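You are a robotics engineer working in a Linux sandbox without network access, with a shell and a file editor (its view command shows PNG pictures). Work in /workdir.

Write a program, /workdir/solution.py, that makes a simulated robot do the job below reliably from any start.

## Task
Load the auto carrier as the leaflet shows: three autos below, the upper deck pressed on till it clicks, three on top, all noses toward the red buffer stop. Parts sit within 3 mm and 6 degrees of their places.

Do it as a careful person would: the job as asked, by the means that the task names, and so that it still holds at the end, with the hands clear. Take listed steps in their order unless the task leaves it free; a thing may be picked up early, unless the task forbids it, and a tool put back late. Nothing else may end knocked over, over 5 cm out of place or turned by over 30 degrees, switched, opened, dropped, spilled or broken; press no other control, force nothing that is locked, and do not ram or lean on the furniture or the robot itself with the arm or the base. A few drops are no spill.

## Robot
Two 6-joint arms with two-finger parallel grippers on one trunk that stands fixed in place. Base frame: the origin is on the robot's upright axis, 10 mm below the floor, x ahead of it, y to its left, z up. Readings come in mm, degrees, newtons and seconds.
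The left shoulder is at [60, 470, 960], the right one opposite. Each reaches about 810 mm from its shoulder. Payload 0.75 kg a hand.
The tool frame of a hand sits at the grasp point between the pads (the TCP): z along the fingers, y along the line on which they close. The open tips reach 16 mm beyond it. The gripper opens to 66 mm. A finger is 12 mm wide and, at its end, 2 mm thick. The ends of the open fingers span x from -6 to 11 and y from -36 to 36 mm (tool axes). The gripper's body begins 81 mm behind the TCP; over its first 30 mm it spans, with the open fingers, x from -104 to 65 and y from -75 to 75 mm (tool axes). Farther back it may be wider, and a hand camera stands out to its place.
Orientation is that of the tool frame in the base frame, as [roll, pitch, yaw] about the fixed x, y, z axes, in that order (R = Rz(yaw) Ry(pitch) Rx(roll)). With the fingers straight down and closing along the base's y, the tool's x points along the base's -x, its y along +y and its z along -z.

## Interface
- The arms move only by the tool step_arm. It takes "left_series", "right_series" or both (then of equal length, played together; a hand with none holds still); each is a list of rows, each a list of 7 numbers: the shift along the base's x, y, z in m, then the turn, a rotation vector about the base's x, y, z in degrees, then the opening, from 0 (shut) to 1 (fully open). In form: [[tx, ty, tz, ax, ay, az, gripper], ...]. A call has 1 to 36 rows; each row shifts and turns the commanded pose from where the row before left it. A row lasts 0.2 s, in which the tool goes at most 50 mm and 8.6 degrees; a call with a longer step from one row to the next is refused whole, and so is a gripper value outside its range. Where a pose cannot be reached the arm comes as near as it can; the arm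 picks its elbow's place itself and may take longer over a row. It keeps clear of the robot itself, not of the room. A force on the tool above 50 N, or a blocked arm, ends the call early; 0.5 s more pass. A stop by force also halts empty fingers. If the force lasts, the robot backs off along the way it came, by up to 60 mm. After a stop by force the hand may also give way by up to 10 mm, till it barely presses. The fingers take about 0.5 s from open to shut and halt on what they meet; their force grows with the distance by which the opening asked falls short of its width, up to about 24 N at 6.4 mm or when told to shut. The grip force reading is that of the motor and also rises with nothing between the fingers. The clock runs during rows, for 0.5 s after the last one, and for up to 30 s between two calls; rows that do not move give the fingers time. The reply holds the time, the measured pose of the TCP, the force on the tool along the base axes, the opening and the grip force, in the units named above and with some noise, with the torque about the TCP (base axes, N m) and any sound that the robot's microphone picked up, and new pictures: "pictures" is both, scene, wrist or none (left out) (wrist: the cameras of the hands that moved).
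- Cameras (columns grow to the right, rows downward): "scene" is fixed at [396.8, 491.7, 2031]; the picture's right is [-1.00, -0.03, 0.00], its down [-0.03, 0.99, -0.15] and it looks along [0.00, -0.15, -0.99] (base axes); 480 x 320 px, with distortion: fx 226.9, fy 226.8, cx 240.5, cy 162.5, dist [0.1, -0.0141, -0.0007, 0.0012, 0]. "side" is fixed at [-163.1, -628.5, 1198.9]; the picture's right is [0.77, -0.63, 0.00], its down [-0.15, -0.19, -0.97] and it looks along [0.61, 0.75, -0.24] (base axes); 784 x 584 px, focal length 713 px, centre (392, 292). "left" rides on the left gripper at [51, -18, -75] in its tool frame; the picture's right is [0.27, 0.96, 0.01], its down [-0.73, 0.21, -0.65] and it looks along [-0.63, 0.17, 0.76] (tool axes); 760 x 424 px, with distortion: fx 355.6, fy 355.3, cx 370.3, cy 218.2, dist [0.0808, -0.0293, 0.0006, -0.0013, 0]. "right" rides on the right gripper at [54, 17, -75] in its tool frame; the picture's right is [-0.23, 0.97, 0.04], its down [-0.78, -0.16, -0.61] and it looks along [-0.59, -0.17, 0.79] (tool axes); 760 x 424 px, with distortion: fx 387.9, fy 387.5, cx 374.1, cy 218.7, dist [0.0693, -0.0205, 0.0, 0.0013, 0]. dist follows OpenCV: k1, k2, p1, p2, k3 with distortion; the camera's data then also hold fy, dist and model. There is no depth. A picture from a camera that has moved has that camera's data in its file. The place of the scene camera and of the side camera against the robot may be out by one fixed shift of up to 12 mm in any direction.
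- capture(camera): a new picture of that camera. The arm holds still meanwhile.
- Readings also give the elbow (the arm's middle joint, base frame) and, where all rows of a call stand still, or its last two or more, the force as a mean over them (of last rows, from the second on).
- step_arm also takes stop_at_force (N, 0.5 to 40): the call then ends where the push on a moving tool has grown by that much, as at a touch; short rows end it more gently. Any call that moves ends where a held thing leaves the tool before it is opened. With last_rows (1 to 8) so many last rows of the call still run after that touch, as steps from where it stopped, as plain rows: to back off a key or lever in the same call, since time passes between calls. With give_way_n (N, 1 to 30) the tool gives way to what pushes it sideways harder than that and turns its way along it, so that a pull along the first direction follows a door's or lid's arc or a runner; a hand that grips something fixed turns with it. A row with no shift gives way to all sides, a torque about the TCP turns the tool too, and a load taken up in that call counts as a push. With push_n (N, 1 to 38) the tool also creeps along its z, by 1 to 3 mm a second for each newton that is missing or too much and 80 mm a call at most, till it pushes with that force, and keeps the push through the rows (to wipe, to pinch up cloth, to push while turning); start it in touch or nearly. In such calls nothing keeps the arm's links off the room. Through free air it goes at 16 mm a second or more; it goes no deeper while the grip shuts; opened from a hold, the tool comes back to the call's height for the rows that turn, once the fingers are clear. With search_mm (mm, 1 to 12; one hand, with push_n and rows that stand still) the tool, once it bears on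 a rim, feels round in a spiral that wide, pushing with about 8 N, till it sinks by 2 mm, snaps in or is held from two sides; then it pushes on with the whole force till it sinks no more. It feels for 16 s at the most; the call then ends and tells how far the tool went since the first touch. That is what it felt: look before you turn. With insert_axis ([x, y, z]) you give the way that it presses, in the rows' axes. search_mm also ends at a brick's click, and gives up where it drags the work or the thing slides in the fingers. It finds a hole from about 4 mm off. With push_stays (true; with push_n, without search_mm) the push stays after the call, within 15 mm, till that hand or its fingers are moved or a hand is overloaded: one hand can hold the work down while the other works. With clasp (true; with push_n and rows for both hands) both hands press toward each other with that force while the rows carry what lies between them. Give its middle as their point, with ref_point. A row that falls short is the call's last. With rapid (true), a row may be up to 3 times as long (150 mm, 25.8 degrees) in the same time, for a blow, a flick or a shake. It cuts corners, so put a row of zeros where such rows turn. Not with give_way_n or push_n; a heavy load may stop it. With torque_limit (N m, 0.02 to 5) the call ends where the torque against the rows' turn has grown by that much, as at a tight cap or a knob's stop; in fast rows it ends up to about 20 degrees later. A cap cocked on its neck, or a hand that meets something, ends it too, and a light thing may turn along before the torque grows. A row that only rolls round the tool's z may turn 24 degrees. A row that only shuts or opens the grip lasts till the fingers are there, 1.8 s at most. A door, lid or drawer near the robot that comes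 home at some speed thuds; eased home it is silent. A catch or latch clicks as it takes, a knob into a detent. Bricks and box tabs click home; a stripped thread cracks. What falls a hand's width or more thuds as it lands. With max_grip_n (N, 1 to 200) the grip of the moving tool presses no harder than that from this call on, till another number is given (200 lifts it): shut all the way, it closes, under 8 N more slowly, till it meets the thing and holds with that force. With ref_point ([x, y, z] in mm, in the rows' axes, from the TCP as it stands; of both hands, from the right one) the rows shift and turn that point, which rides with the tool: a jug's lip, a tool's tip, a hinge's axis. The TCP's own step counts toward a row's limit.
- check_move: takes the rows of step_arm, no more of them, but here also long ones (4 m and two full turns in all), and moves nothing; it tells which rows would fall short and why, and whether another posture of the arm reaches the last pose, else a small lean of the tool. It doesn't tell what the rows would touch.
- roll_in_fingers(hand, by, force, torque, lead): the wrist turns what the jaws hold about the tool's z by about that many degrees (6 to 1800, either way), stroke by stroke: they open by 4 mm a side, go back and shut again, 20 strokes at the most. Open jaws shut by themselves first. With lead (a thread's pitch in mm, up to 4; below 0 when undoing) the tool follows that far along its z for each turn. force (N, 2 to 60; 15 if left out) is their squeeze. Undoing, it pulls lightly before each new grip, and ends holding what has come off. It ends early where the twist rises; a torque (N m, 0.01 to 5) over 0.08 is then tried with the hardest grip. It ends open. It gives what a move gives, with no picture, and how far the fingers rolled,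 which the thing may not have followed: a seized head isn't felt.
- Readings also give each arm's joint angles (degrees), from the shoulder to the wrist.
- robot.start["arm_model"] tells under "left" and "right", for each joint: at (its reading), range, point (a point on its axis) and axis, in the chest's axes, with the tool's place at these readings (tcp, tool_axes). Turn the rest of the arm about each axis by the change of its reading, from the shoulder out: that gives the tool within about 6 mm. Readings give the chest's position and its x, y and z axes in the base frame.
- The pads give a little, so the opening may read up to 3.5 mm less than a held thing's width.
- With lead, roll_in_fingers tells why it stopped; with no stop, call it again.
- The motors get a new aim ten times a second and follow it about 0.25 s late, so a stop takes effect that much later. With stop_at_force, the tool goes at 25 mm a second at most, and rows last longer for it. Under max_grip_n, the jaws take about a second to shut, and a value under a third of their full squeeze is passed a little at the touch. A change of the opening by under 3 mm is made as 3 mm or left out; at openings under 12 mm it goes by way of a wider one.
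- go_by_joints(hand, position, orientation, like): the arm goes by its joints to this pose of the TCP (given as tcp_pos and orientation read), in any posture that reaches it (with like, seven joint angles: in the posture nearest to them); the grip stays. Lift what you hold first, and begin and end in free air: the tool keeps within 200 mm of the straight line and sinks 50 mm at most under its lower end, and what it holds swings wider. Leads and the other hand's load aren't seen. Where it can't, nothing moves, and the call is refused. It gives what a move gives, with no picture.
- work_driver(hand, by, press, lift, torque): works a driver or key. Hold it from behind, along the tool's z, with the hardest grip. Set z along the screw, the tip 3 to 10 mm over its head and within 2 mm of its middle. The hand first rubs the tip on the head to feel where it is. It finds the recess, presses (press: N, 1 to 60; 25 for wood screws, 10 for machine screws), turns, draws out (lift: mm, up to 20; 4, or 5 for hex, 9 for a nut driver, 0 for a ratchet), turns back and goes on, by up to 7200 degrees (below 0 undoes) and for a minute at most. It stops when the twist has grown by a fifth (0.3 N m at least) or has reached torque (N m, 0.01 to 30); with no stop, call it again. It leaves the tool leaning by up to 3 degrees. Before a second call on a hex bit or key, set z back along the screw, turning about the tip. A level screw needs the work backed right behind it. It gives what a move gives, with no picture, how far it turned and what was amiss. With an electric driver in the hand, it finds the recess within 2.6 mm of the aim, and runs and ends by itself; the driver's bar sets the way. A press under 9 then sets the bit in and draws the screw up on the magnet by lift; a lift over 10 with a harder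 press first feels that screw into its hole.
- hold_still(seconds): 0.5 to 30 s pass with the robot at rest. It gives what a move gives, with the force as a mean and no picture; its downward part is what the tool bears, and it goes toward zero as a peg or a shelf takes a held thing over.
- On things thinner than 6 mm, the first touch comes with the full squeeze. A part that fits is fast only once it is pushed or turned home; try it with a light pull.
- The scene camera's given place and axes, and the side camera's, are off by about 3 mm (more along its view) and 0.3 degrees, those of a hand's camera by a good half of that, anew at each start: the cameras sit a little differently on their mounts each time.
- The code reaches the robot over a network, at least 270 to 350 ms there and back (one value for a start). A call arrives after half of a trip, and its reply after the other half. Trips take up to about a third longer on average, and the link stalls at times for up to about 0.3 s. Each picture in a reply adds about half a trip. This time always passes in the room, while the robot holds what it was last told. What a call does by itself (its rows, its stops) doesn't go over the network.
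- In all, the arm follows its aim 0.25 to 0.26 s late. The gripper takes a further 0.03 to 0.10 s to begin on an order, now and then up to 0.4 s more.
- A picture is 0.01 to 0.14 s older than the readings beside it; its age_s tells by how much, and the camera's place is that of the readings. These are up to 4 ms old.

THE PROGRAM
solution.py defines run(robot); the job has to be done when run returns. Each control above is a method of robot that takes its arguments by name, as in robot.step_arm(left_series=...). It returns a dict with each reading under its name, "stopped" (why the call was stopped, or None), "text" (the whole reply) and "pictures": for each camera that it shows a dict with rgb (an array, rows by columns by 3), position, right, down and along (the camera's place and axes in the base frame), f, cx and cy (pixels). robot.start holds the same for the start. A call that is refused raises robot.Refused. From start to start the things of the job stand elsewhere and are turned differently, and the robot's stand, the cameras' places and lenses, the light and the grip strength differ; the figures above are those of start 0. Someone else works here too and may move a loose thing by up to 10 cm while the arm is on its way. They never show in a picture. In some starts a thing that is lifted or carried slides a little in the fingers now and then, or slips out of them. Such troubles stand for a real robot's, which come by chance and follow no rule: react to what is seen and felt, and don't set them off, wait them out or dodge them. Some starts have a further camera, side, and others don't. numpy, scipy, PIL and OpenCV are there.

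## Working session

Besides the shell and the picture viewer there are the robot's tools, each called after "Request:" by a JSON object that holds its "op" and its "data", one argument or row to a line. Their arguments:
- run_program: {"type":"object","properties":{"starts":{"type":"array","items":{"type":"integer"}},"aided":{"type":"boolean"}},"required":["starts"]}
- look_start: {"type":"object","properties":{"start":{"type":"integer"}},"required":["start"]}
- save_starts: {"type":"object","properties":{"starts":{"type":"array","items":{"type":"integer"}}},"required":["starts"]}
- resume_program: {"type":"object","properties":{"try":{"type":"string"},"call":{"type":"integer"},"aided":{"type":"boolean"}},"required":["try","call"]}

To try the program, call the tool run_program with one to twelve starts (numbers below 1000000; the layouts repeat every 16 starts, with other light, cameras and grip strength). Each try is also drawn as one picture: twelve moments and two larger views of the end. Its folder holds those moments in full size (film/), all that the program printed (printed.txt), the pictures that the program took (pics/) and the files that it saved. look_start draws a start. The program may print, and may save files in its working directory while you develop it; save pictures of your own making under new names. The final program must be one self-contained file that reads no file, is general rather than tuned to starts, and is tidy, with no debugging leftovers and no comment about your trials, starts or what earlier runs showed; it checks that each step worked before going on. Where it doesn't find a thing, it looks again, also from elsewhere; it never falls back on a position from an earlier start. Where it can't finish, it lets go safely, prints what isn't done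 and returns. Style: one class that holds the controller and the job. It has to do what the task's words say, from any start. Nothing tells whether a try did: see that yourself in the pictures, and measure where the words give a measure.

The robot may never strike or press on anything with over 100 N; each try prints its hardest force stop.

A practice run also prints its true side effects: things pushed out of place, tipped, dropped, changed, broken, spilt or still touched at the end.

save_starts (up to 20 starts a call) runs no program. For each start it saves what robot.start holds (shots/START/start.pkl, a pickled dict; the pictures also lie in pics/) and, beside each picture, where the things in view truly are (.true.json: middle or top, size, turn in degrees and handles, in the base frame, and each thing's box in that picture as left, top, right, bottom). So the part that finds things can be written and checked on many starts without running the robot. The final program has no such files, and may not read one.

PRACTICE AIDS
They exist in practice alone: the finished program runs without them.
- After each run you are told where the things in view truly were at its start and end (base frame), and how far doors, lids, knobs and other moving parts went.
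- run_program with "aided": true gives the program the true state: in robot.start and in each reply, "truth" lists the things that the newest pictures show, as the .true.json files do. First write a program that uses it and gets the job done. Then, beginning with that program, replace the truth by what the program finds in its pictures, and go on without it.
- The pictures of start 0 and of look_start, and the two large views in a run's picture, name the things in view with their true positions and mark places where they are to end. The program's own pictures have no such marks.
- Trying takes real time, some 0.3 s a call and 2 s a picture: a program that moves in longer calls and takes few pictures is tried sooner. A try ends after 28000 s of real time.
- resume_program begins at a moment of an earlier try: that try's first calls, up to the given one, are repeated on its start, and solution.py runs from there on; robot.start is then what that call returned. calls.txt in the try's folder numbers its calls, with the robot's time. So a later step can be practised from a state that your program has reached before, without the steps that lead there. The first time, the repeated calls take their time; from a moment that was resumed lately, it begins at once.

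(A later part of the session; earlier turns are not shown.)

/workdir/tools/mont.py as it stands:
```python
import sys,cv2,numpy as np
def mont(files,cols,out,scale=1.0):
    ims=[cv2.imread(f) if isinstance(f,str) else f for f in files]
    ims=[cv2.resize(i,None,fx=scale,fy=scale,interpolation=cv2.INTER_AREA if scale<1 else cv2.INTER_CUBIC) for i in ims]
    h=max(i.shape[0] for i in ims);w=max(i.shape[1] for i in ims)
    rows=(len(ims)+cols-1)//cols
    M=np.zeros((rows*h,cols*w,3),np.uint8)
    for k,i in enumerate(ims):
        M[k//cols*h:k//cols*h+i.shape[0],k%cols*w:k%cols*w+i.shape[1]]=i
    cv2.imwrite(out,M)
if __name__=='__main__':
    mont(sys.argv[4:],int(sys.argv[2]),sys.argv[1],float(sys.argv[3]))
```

View /workdir/view/scenes.png

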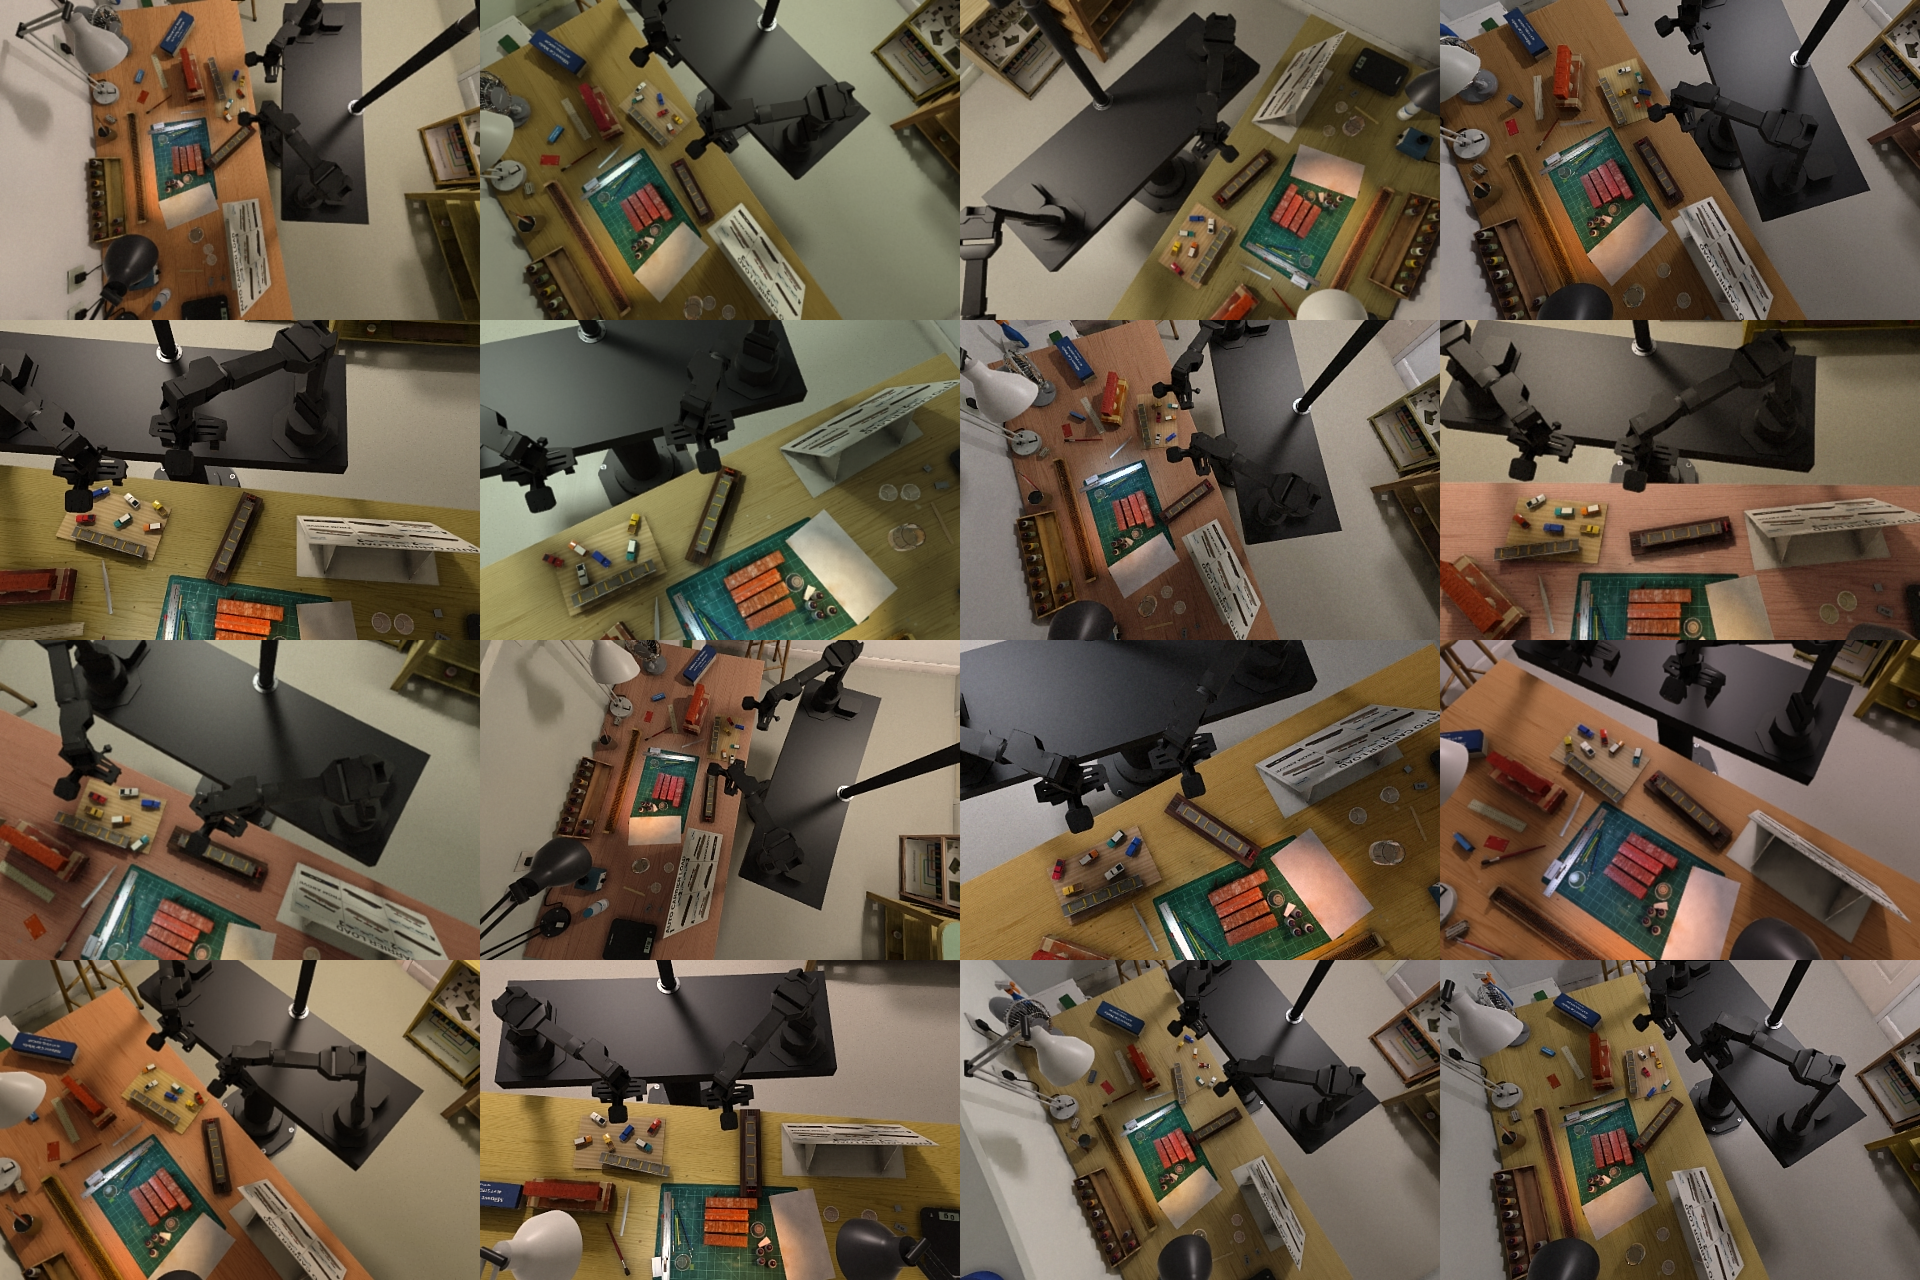

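View /workdir/view/sides.png

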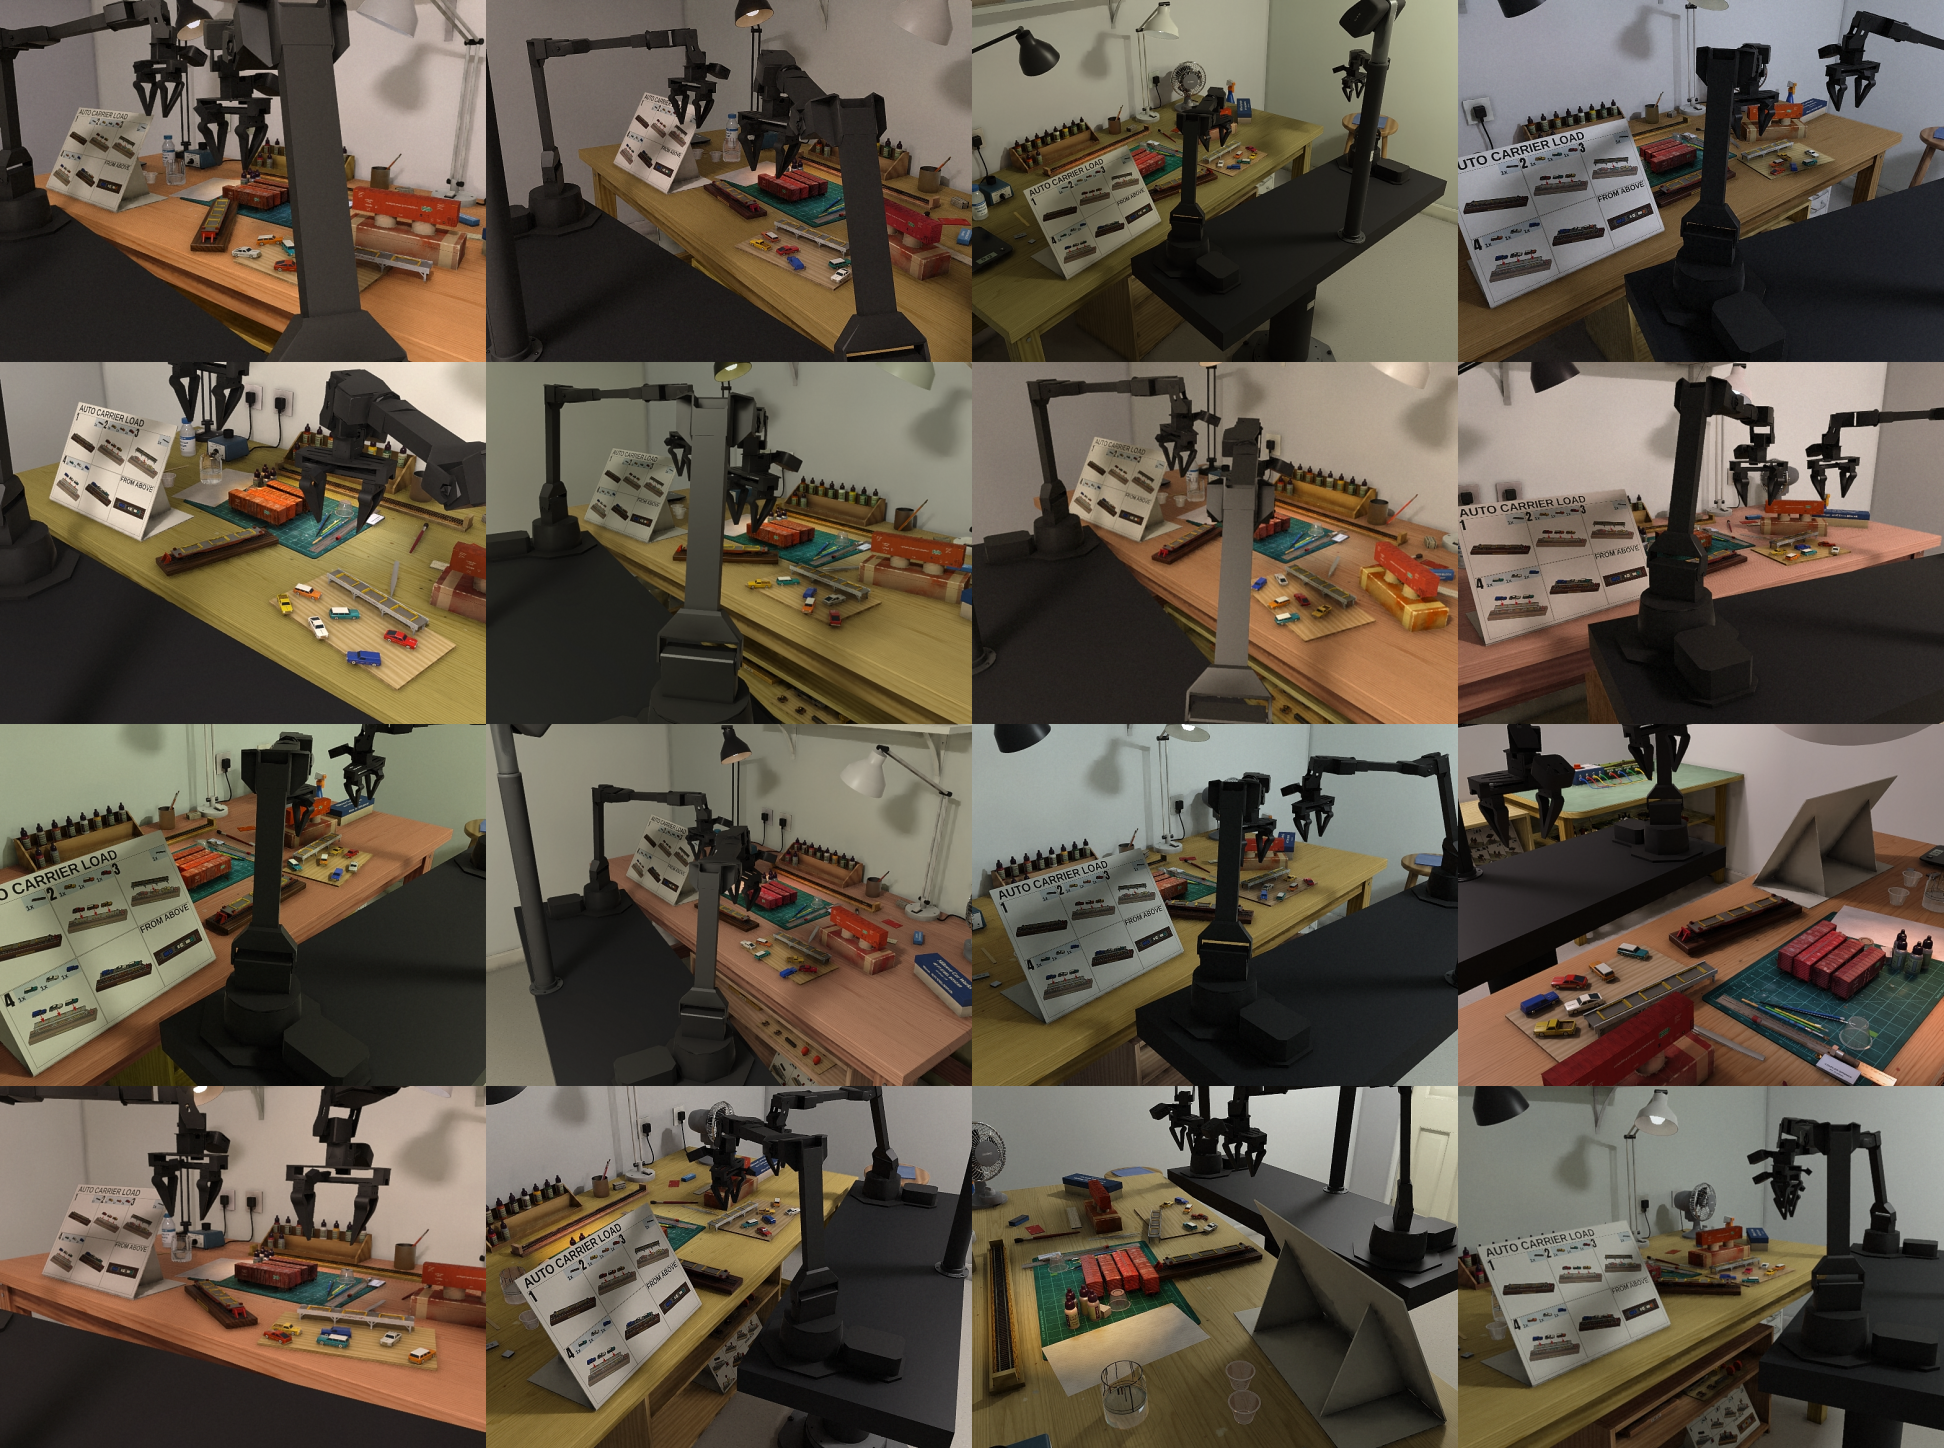

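```bash
cd /workdir; python3 -c "
import cv2,sys
sys.path.insert(0,'tools')
from mont import mont
B={8:(0,150,340,540),3:(0,190,340,500),7:(0,190,320,460),10:(20,190,350,490),13:(30,190,340,520),15:(20,200,330,480)}
ims=[]
for s,(a,b,c,d) in B.items():
    ims.append(cv2.imread(f'shots/{s}/pics/000_side.png')[b:d,a:c])
mont(ims,3,'view/a.png',2)
"
python3 tools/mont.py view/lefts.png 4 0.65 $(for s in $(seq 0 15); do echo shots/$s/pics/000_left.png; done)
python3 tools/mont.py view/rights.png 4 0.65 $(for s in $(seq 0 15); do echo shots/$s/pics/000_right.png; done)
```

```text
(no output)
```

View /workdir/view/a.png

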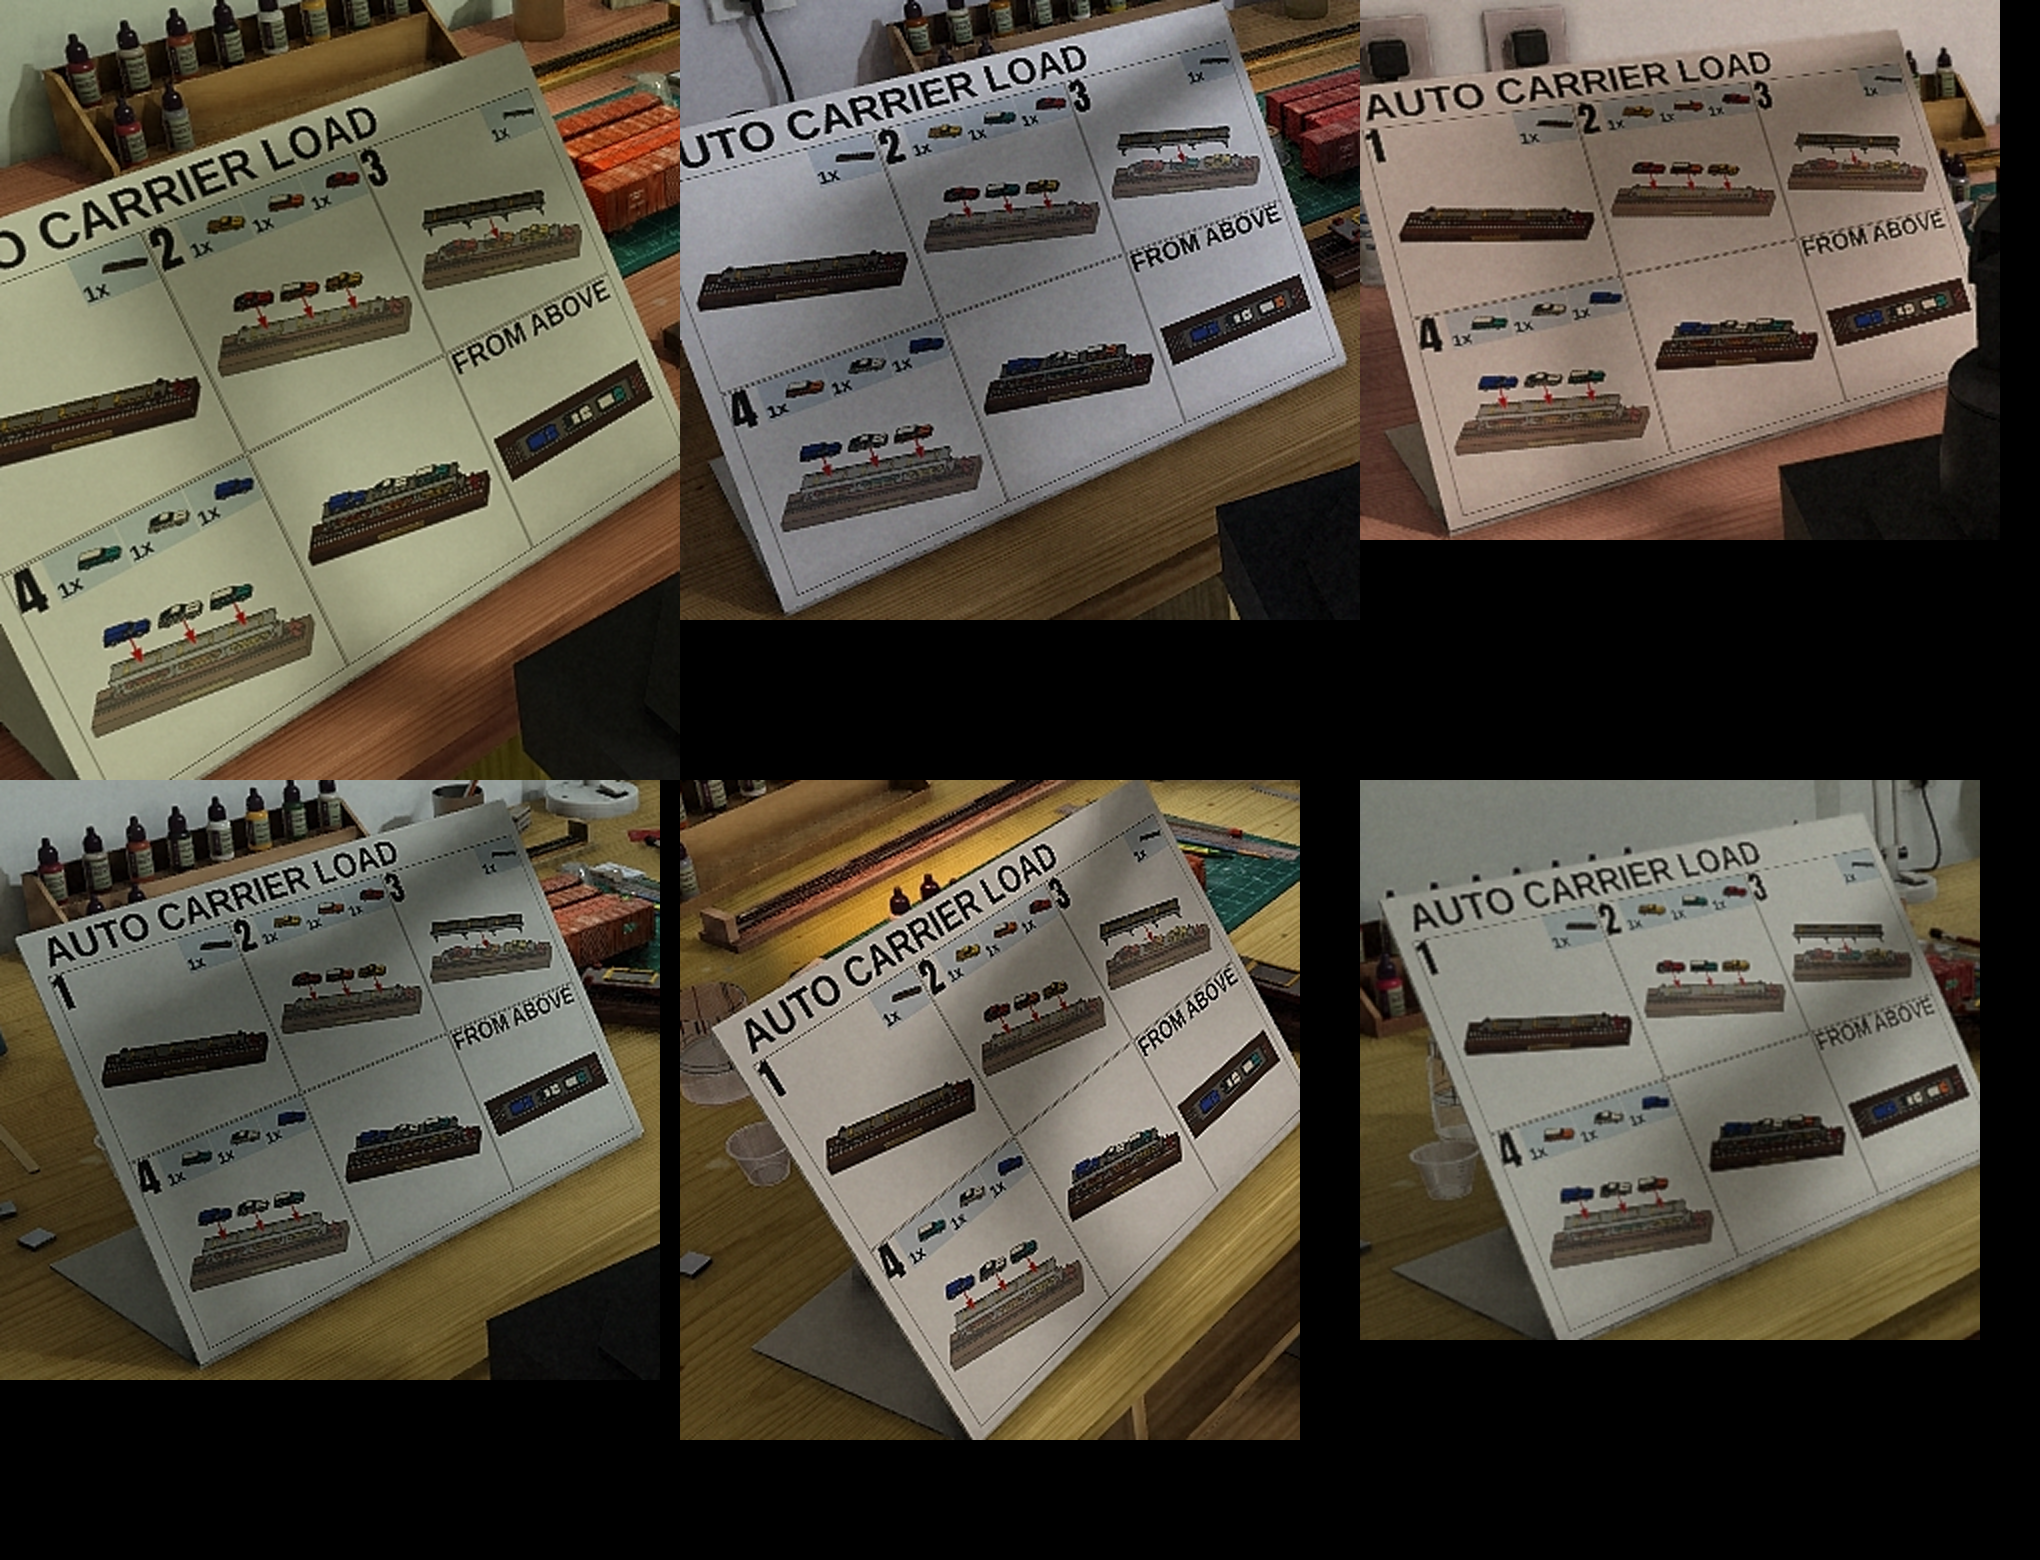

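View /workdir/view/lefts.png

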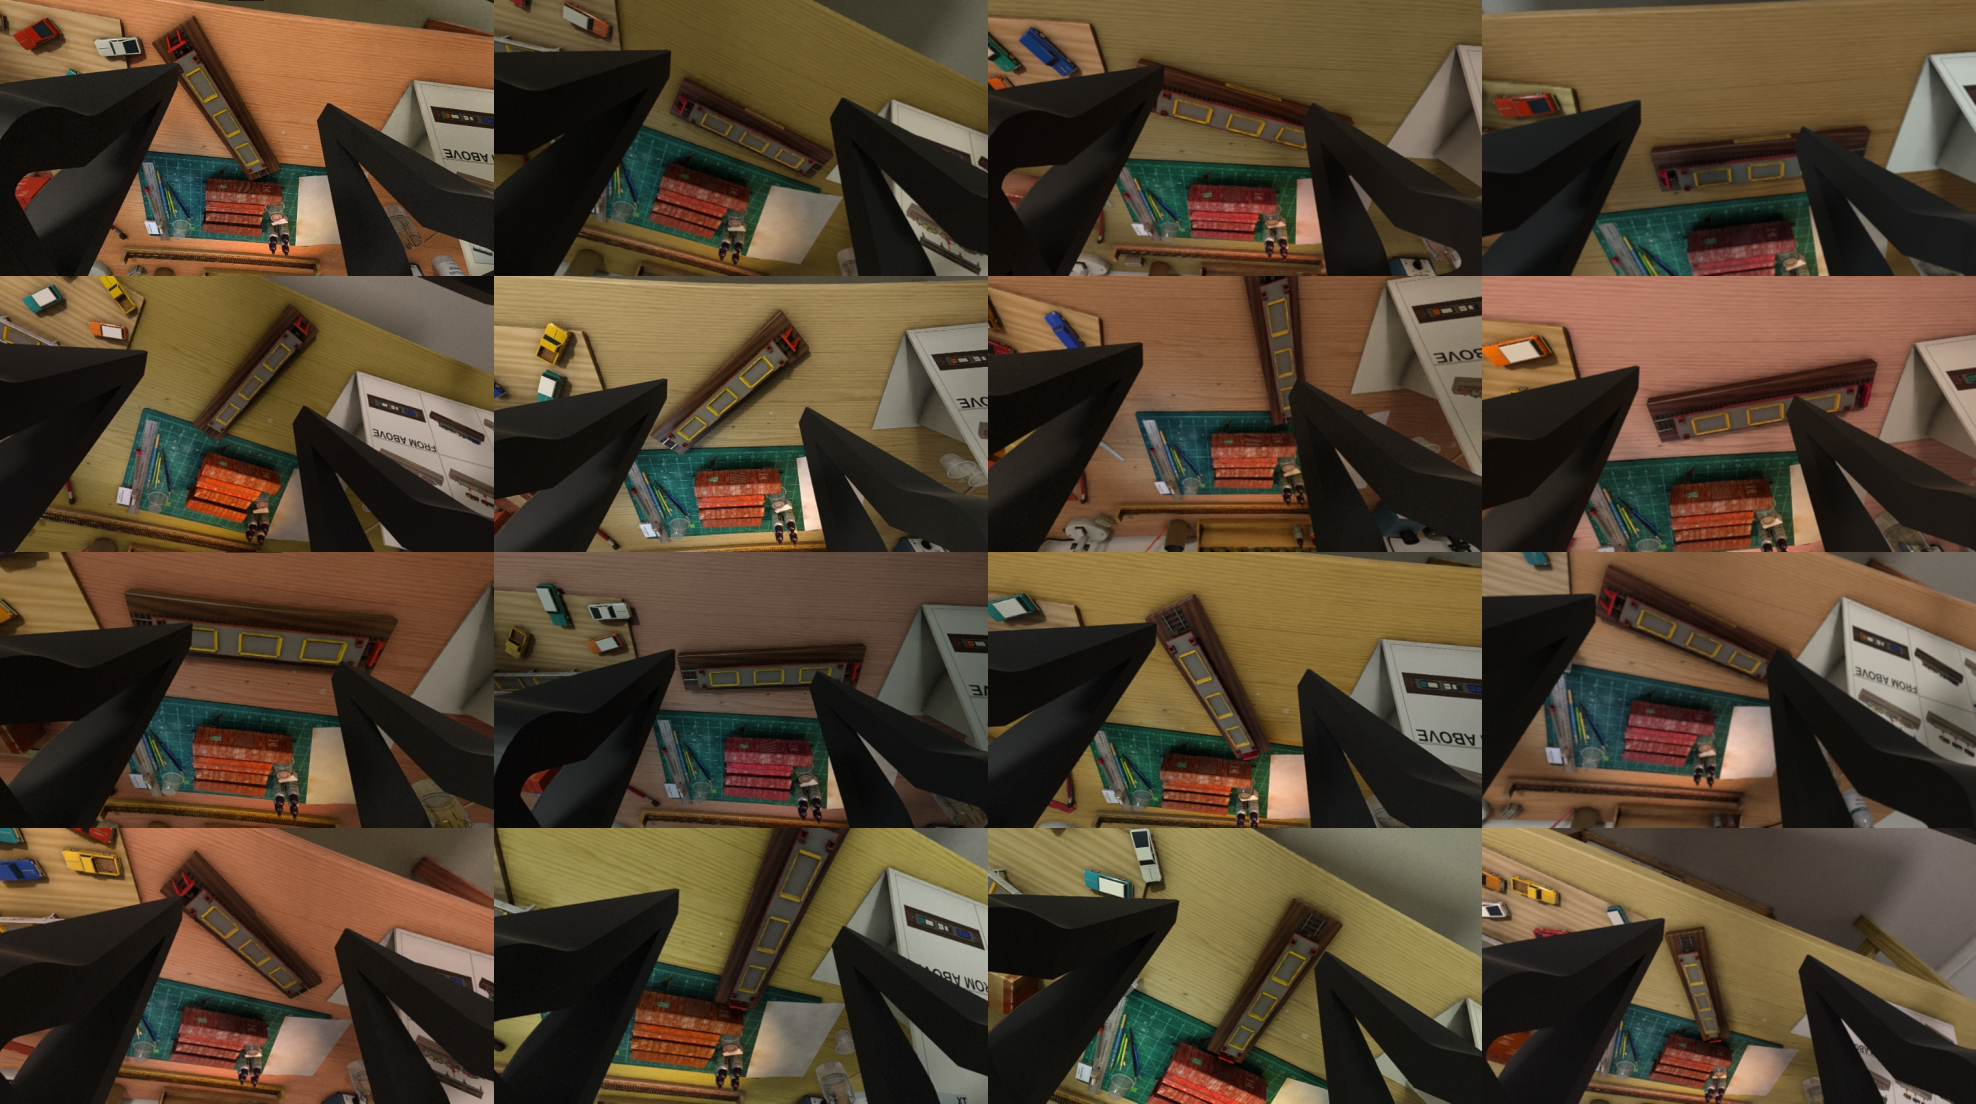

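View /workdir/view/rights.png

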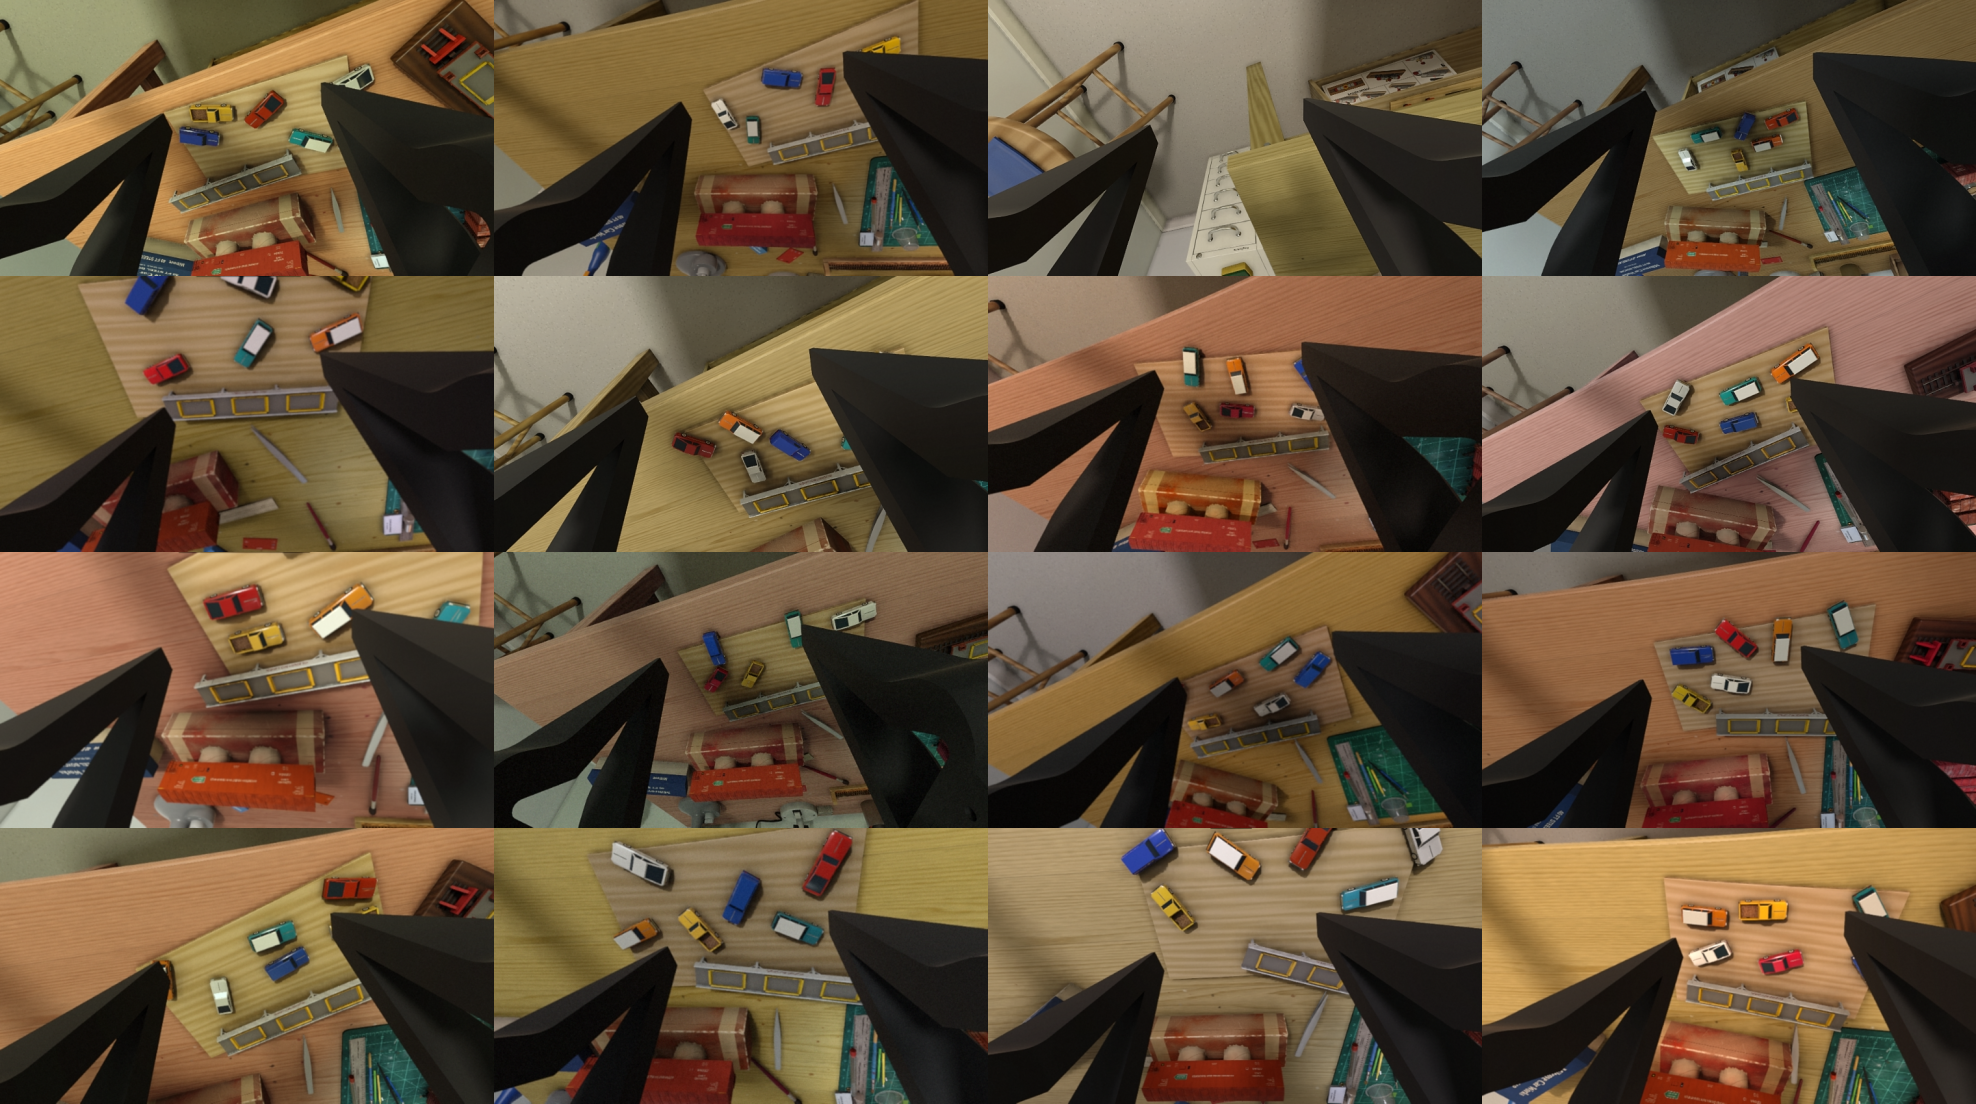

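```bash
cd /workdir; cat > tools/base.py <<'E'
import numpy as np, pickle
from scipy.spatial.transform import Rotation as Rot
def rpy(o): return Rot.from_euler('xyz',o,degrees=True).as_matrix()
DOWN=np.diag([-1.,1,-1])
def rz(a): return Rot.from_euler('z',a,degrees=True).as_matrix()
def ry(a): return Rot.from_euler('y',a,degrees=True).as_matrix()
def rx(a): return Rot.from_euler('x',a,degrees=True).as_matrix()
class B:
    def __init__(s,robot):
        s.r=robot; s.last=robot.start; s.log=[]
        s.cmd={h:[np.array(s.last[h+'_tcp_pos']),rpy(s.last[h+'_orientation'])] for h in('left','right')}
        s.g={h:min(1,s.last[h+'_gripper_width']/66) for h in('left','right')}
        s.truth={}
        s.note(robot.start,'start')
    def note(s,rep,tag):
        for t in (rep.get('truth') or []) if not isinstance(rep.get('truth'),dict) else rep['truth']['things']: s.truth[t['name']]=t
        s.log.append(dict(rep,tag=tag,cmd={h:[c[0].copy(),c[1].copy()] for h,c in s.cmd.items()}))
        if 'left_tcp_pos' in rep: s.last=rep
    def pos(s,h): return np.array(s.last[h+'_tcp_pos'])
    def rot(s,h): return rpy(s.last[h+'_orientation'])
    def move(s,h,p=None,R=None,g=None,step=35,ang=7,still=1,tag='',**kw):
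        p0,R0=s.cmd[h]
        p=p0 if p is None else np.array(p,float); R=R0 if R is None else R
        if g is not None: s.g[h]=g
        rv=Rot.from_matrix(R@R0.T).as_rotvec(degrees=True); d=p-p0
        n=max(1,int(np.ceil(max(np.linalg.norm(d)/step,np.linalg.norm(rv)/ang))))
        rows=[[*(d/n/1000),*(rv/n),s.g[h]]]*n+[[0,0,0,0,0,0,s.g[h]]]*still
        rows=[[float(x) for x in r] for r in rows]
        s.cmd[h]=[p,R]
        while rows:
            k=dict(kw)
            if len(rows)>36: k.pop('pictures',None)
            rep=s.r.step_arm(**{h+'_series':rows[:36]},**k); rows=rows[36:]
            s.note(rep,tag)
        e=s.pos(h)-p; er=Rot.from_matrix(s.rot(h)@R.T).as_rotvec(degrees=True)
        print(len(s.log)-1,tag,h,'t',rep['time_s'],'cmd',p.round(1),'err',e.round(1),er.round(1),'F',rep[h+'_ft_force'],'w',rep[h+'_gripper_width'],rep['stopped'])
        return rep
    def save(s): pickle.dump(s.log,open('log.pkl','wb'))
E
cat tools/base.py > solution.py; cat >> solution.py <<'E'
def run(robot):
    b=B(robot)
    print(robot.start.get('truth'))
    try:
        c=b.truth['auto carrier']; C=np.array(c['centre']); y=c['yaw']
        yaw=(y+90)%180-90
        u=rz(yaw)[:,0]
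        r=b.move('left',C-u*130+[0,0,150],rz(yaw)@DOWN,pictures='wrist',tag='car'); print(r['text'])
        b.move('left',C-u*100+[0,0,90],pictures='wrist',tag='car')
        b.move('left',C-u*100+[0,0,50],pictures='wrist',tag='car')
        b.move('left',C-u*20+[0,0,50],pictures='wrist',tag='car')
        b.move('left',C+u*60+[0,0,50],pictures='wrist',tag='car')
        b.move('left',C+u*60+[0,0,50],g=0.33,still=3,pictures='wrist',tag='car')
        b.move('left',C+u*60+[0,0,50],g=0.0,still=3,pictures='wrist',tag='car')
        v=rz(yaw-90)[:,0]
        b.move('left',C+[0,0,120],rz(yaw-90)@DOWN,g=1,pictures='wrist',tag='car')
        b.move('left',C-v*30+u*70+[0,0,45],pictures='wrist',tag='car')
        b.move('left',C-v*30-u*70+[0,0,45],pictures='wrist',tag='car')
        b.move('left',C+[-60,0,200],rz(yaw-90)@ry(30)@DOWN,pictures='wrist',tag='car')
        for n in ['red model coupe','teal model wagon','yellow model pickup','blue model van','upper deck']:
            c=b.truth[n]; C=np.array(c['centre']); y=c['yaw']; yaw=(y+90-45)%180-90+45
            b.move('right',C+[0,0,100],rz(yaw)@DOWN,pictures='wrist',tag=n)
            b.move('right',C+[0,0,50],pictures='wrist',tag=n)
            b.move('right',C+[0,0,100],tag=n)
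        b.move('right',C+[-60,-50,100],rz(10)@DOWN,tag=n)
        b.move('right',C+[-60,-50,50],pictures='wrist',tag=n)
        r=robot.capture(camera='right'); b.note(r,'cap'); print(r['text'], r.keys())
        print(robot.check_move(right_series=[[0.1,0.1,0,0,0,0,1]]))
    finally: b.save()
E
```

```text
(no output)
```

Request:
{"op": "run_program", "data": {
  "starts": [0],
  "aided": true
}}

```text
start 0: the program ran to its end; ended at 62 s after 30 calls; force stops 0; side effects: none; picture: runs/003_start0/film.png
truly, at the start (base frame, mm): auto carrier middle [455.0, 221.0, 833.0], turned -134.0 degrees; red model coupe middle [410.0, -77.0, 824.0], turned -50.0 degrees; teal model wagon middle [473.0, -16.0, 824.0], turned -115.0 degrees; yellow model pickup middle [403.0, -151.0, 824.0], turned 82.0 degrees; blue model van middle [441.0, -182.0, 824.0], turned 70.0 degrees; white model coupe middle [391.0, 33.0, 822.0], turned -70.0 degrees; orange model wagon middle [478.0, 52.0, 822.0], turned -50.0 degrees; upper deck middle [544.0, -156.0, 830.0], turned -71.0 degrees; board of autos middle [468.0, -82.0, 813.0], turned -81.0 degrees; sliding door of the long model boxcar middle [603.0, 300.0, 842.0], slid to 0.0 (shut 0.0, open 24.0); model auto transporter middle [681.0, -150.0, 910.0], turned -74.0 degrees; long model boxcar middle [619.0, 303.0, 838.0], turned -79.0 degrees
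truly, at the end (base frame, mm): auto carrier middle [455.0, 221.0, 833.0], turned -134.0 degrees; red model coupe middle [410.0, -77.0, 824.0], turned -50.0 degrees; teal model wagon middle [473.0, -16.0, 824.0], turned -115.0 degrees; yellow model pickup middle [403.0, -151.0, 824.0], turned 82.0 degrees; blue model van middle [468.0, -168.0, 824.0], turned 71.0 degrees; white model coupe middle [391.0, 33.0, 822.0], turned -70.0 degrees; orange model wagon middle [478.0, 52.0, 822.0], turned -50.0 degrees; upper deck middle [544.0, -156.0, 830.0], turned -71.0 degrees; board of autos middle [468.0, -82.0, 813.0], turned -81.0 degrees; model auto transporter middle [681.0, -150.0, 910.0], turned -74.0 degrees; painting stand middle [681.0, -150.0, 871.0], turned -74.0 degrees; sliding door of the long model boxcar middle [603.0, 300.0, 842.0], slid to 0.0 (shut 0.0, open 24.0); long model boxcar middle [619.0, 303.0, 838.0], turned -79.0 degrees; plain end truck of the long model boxcar middle [631.0, 241.0, 819.0], turned to 0.0 degrees (shut -15.0, open 15.0); tweezer leg middle [661.0, 26.0, 814.0], turned to -0.0 degrees (shut 0.0, open 3.0); brake end truck of the long model boxcar middle [606.0, 365.0, 819.0], turned to 0.0 degrees (shut -15.0, open 15.0)
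truly, parts that move: sliding door of the long model boxcar slides from 0 (shut) to 24 (open) mm: 0 at the start, 0 to 0 on the way, 0 at the end; plain end truck of the long model boxcar turns from -15 (shut) to 15 (open) degrees: 0 at the start, 0 to 0 on the way, 0 at the end; tweezer leg turns from 0 (shut) to 3 (open) degrees: -0 at the start, -0 to -0 on the way, -0 at the end; brake end truck of the long model boxcar turns from -15 (shut) to 15 (open) degrees: 0 at the start, 0 to 0 on the way, 0 at the end; inner brake end wheelset of the long model boxcar turns from 0 (shut) to 360 (open) degrees: 0 at the start, 0 to 0 on the way, 0 at the end; outer brake end wheelset of the long model boxcar turns from 0 (shut) to 360 (open) degrees: 0 at the start, 0 to 0 on the way, 0 at the end; outer plain end wheelset of the long model boxcar turns from 0 (shut) to 360 (open) degrees: 0 at the start, 0 to 0 on the way, 0 at the end; inner plain end wheelset of the long model boxcar turns from 0 (shut) to 360 (open) degrees: 0 at the start, 0 to 0 on the way, 0 at the end
ier', 'centre': [455.0, 221.0, 833.0], 'size': [322.0, 75.0, 42.0], 'yaw': -134.0, 'tilt': 1, 'foot_top_z': [810.0, 856.0]}, {'name': 'red model coupe', 'centre': [410.0, -77.0, 824.0], 'size': [63.0, 23.0, 18.0], 'yaw': -50.0, 'tilt': 0, 'foot_top_z': [815.0, 833.0]}, {'name': 'teal model wagon', 'centre': [473.0, -16.0, 824.0], 'size': [63.0, 23.0, 18.0], 'yaw': -115.0, 'tilt': 0, 'foot_top_z': [815.0, 833.0]}, {'name': 'yellow model pickup', 'centre': [403.0, -151.0, 824.0], 'size': [63.0, 23.0, 18.0], 'yaw': 82.0, 'tilt': 0, 'foot_top_z': [815.0, 833.0]}, {'name': 'blue model van', 'centre': [468.0, -168.0, 824.0], 'size': [63.0, 23.0, 18.0], 'yaw': 71.0, 'tilt': 0, 'foot_top_z': [815.0, 833.0]}, {'name':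 'white model coupe', 'centre': [391.0, 33.0, 822.0], 'size': [63.0, 23.0, 18.0], 'yaw': -70.0, 'tilt': 8, 'foot_top_z': [809.0, 836.0]}, {'name': 'orange model wagon', 'centre': [478.0, 52.0, 822.0], 'size': [63.0, 23.0, 18.0], 'yaw': -50.0, 'tilt': 9, 'foot_top_z': [808.0, 836.0]}, {'name': 'upper deck', 'centre': [544.0, -156.0, 830.0], 'size': [245.0, 37.0, 28.0], 'yaw': -71.0, 'tilt': 0, 'foot_top_z': [815.0, 844.0]}, {'name': 'board of autos', 'centre': [468.0, -82.0, 813.0], 'size': [260.0, 188.0, 6.0], 'yaw': -81.0, 'tilt': 0, 'foot_top_z': [810.0, 815.0]}, {'name': 'model auto transporter', 'centre': [681.0, -150.0, 910.0], 'size': [216.0, 37.0, 53.0], 'yaw': -74.0, 'tilt': 0, 'foot_top_z': [884.0, 937.0]}, {'name': 'painting stand', 'centre': [681.0, -150.0, 871.0], 'size': [247.0, 89.0, 122.0], 'yaw': -74.0, 'tilt': 0, 'foot_top_z': [810.0, 932.0]}, {'name': 'sliding door of the long model boxcar', 'centre': [603.0, 300.0, 842.0], 'moves': 'slides', 'axis': [0.2, -0.98, 0.0], 'now': 0.0, 'shut_open': [0.0, 24.0]}, {'name': 'long model boxcar', 'centre': [619.0, 303.0, 838.0], 'size': [188.0, 32.0, 48.0], 'yaw': -79.0, 'tilt': 0, 'foot_top_z': [814.0, 862.0]}, {'name': 'plain end truck of the long model boxcar', 'centre': [631.0, 241.0, 819.0], 'moves': 'turns', 'axis': [0.0, 0.0, 1.0], 'pivot': [631.0, 241.0, 821.0], 'now': 0.0, 'shut_open': [-15.0, 15.0]}, {'name': 'tweezer leg', 'centre': [661.0, 26.0, 814.0], 'moves': 'turns', 'axis': [0.15, -0.99, 0.0], 'pivot': [706.0, 33.0, 812.0], 'now': -0.0, 'shut_open': [0.0, 3.0]}, {'name': 'brake end truck of the long model boxcar', 'centre': [606.0, 365.0, 819.0], 'moves': 'turns', 'axis': [0.0, 0.0, 1.0], 'pivot': [606.0, 365.0, 821.0], 'now': 0.0, 'shut_open': [-15.0, 15.0]}], 'pictures': {}}
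```

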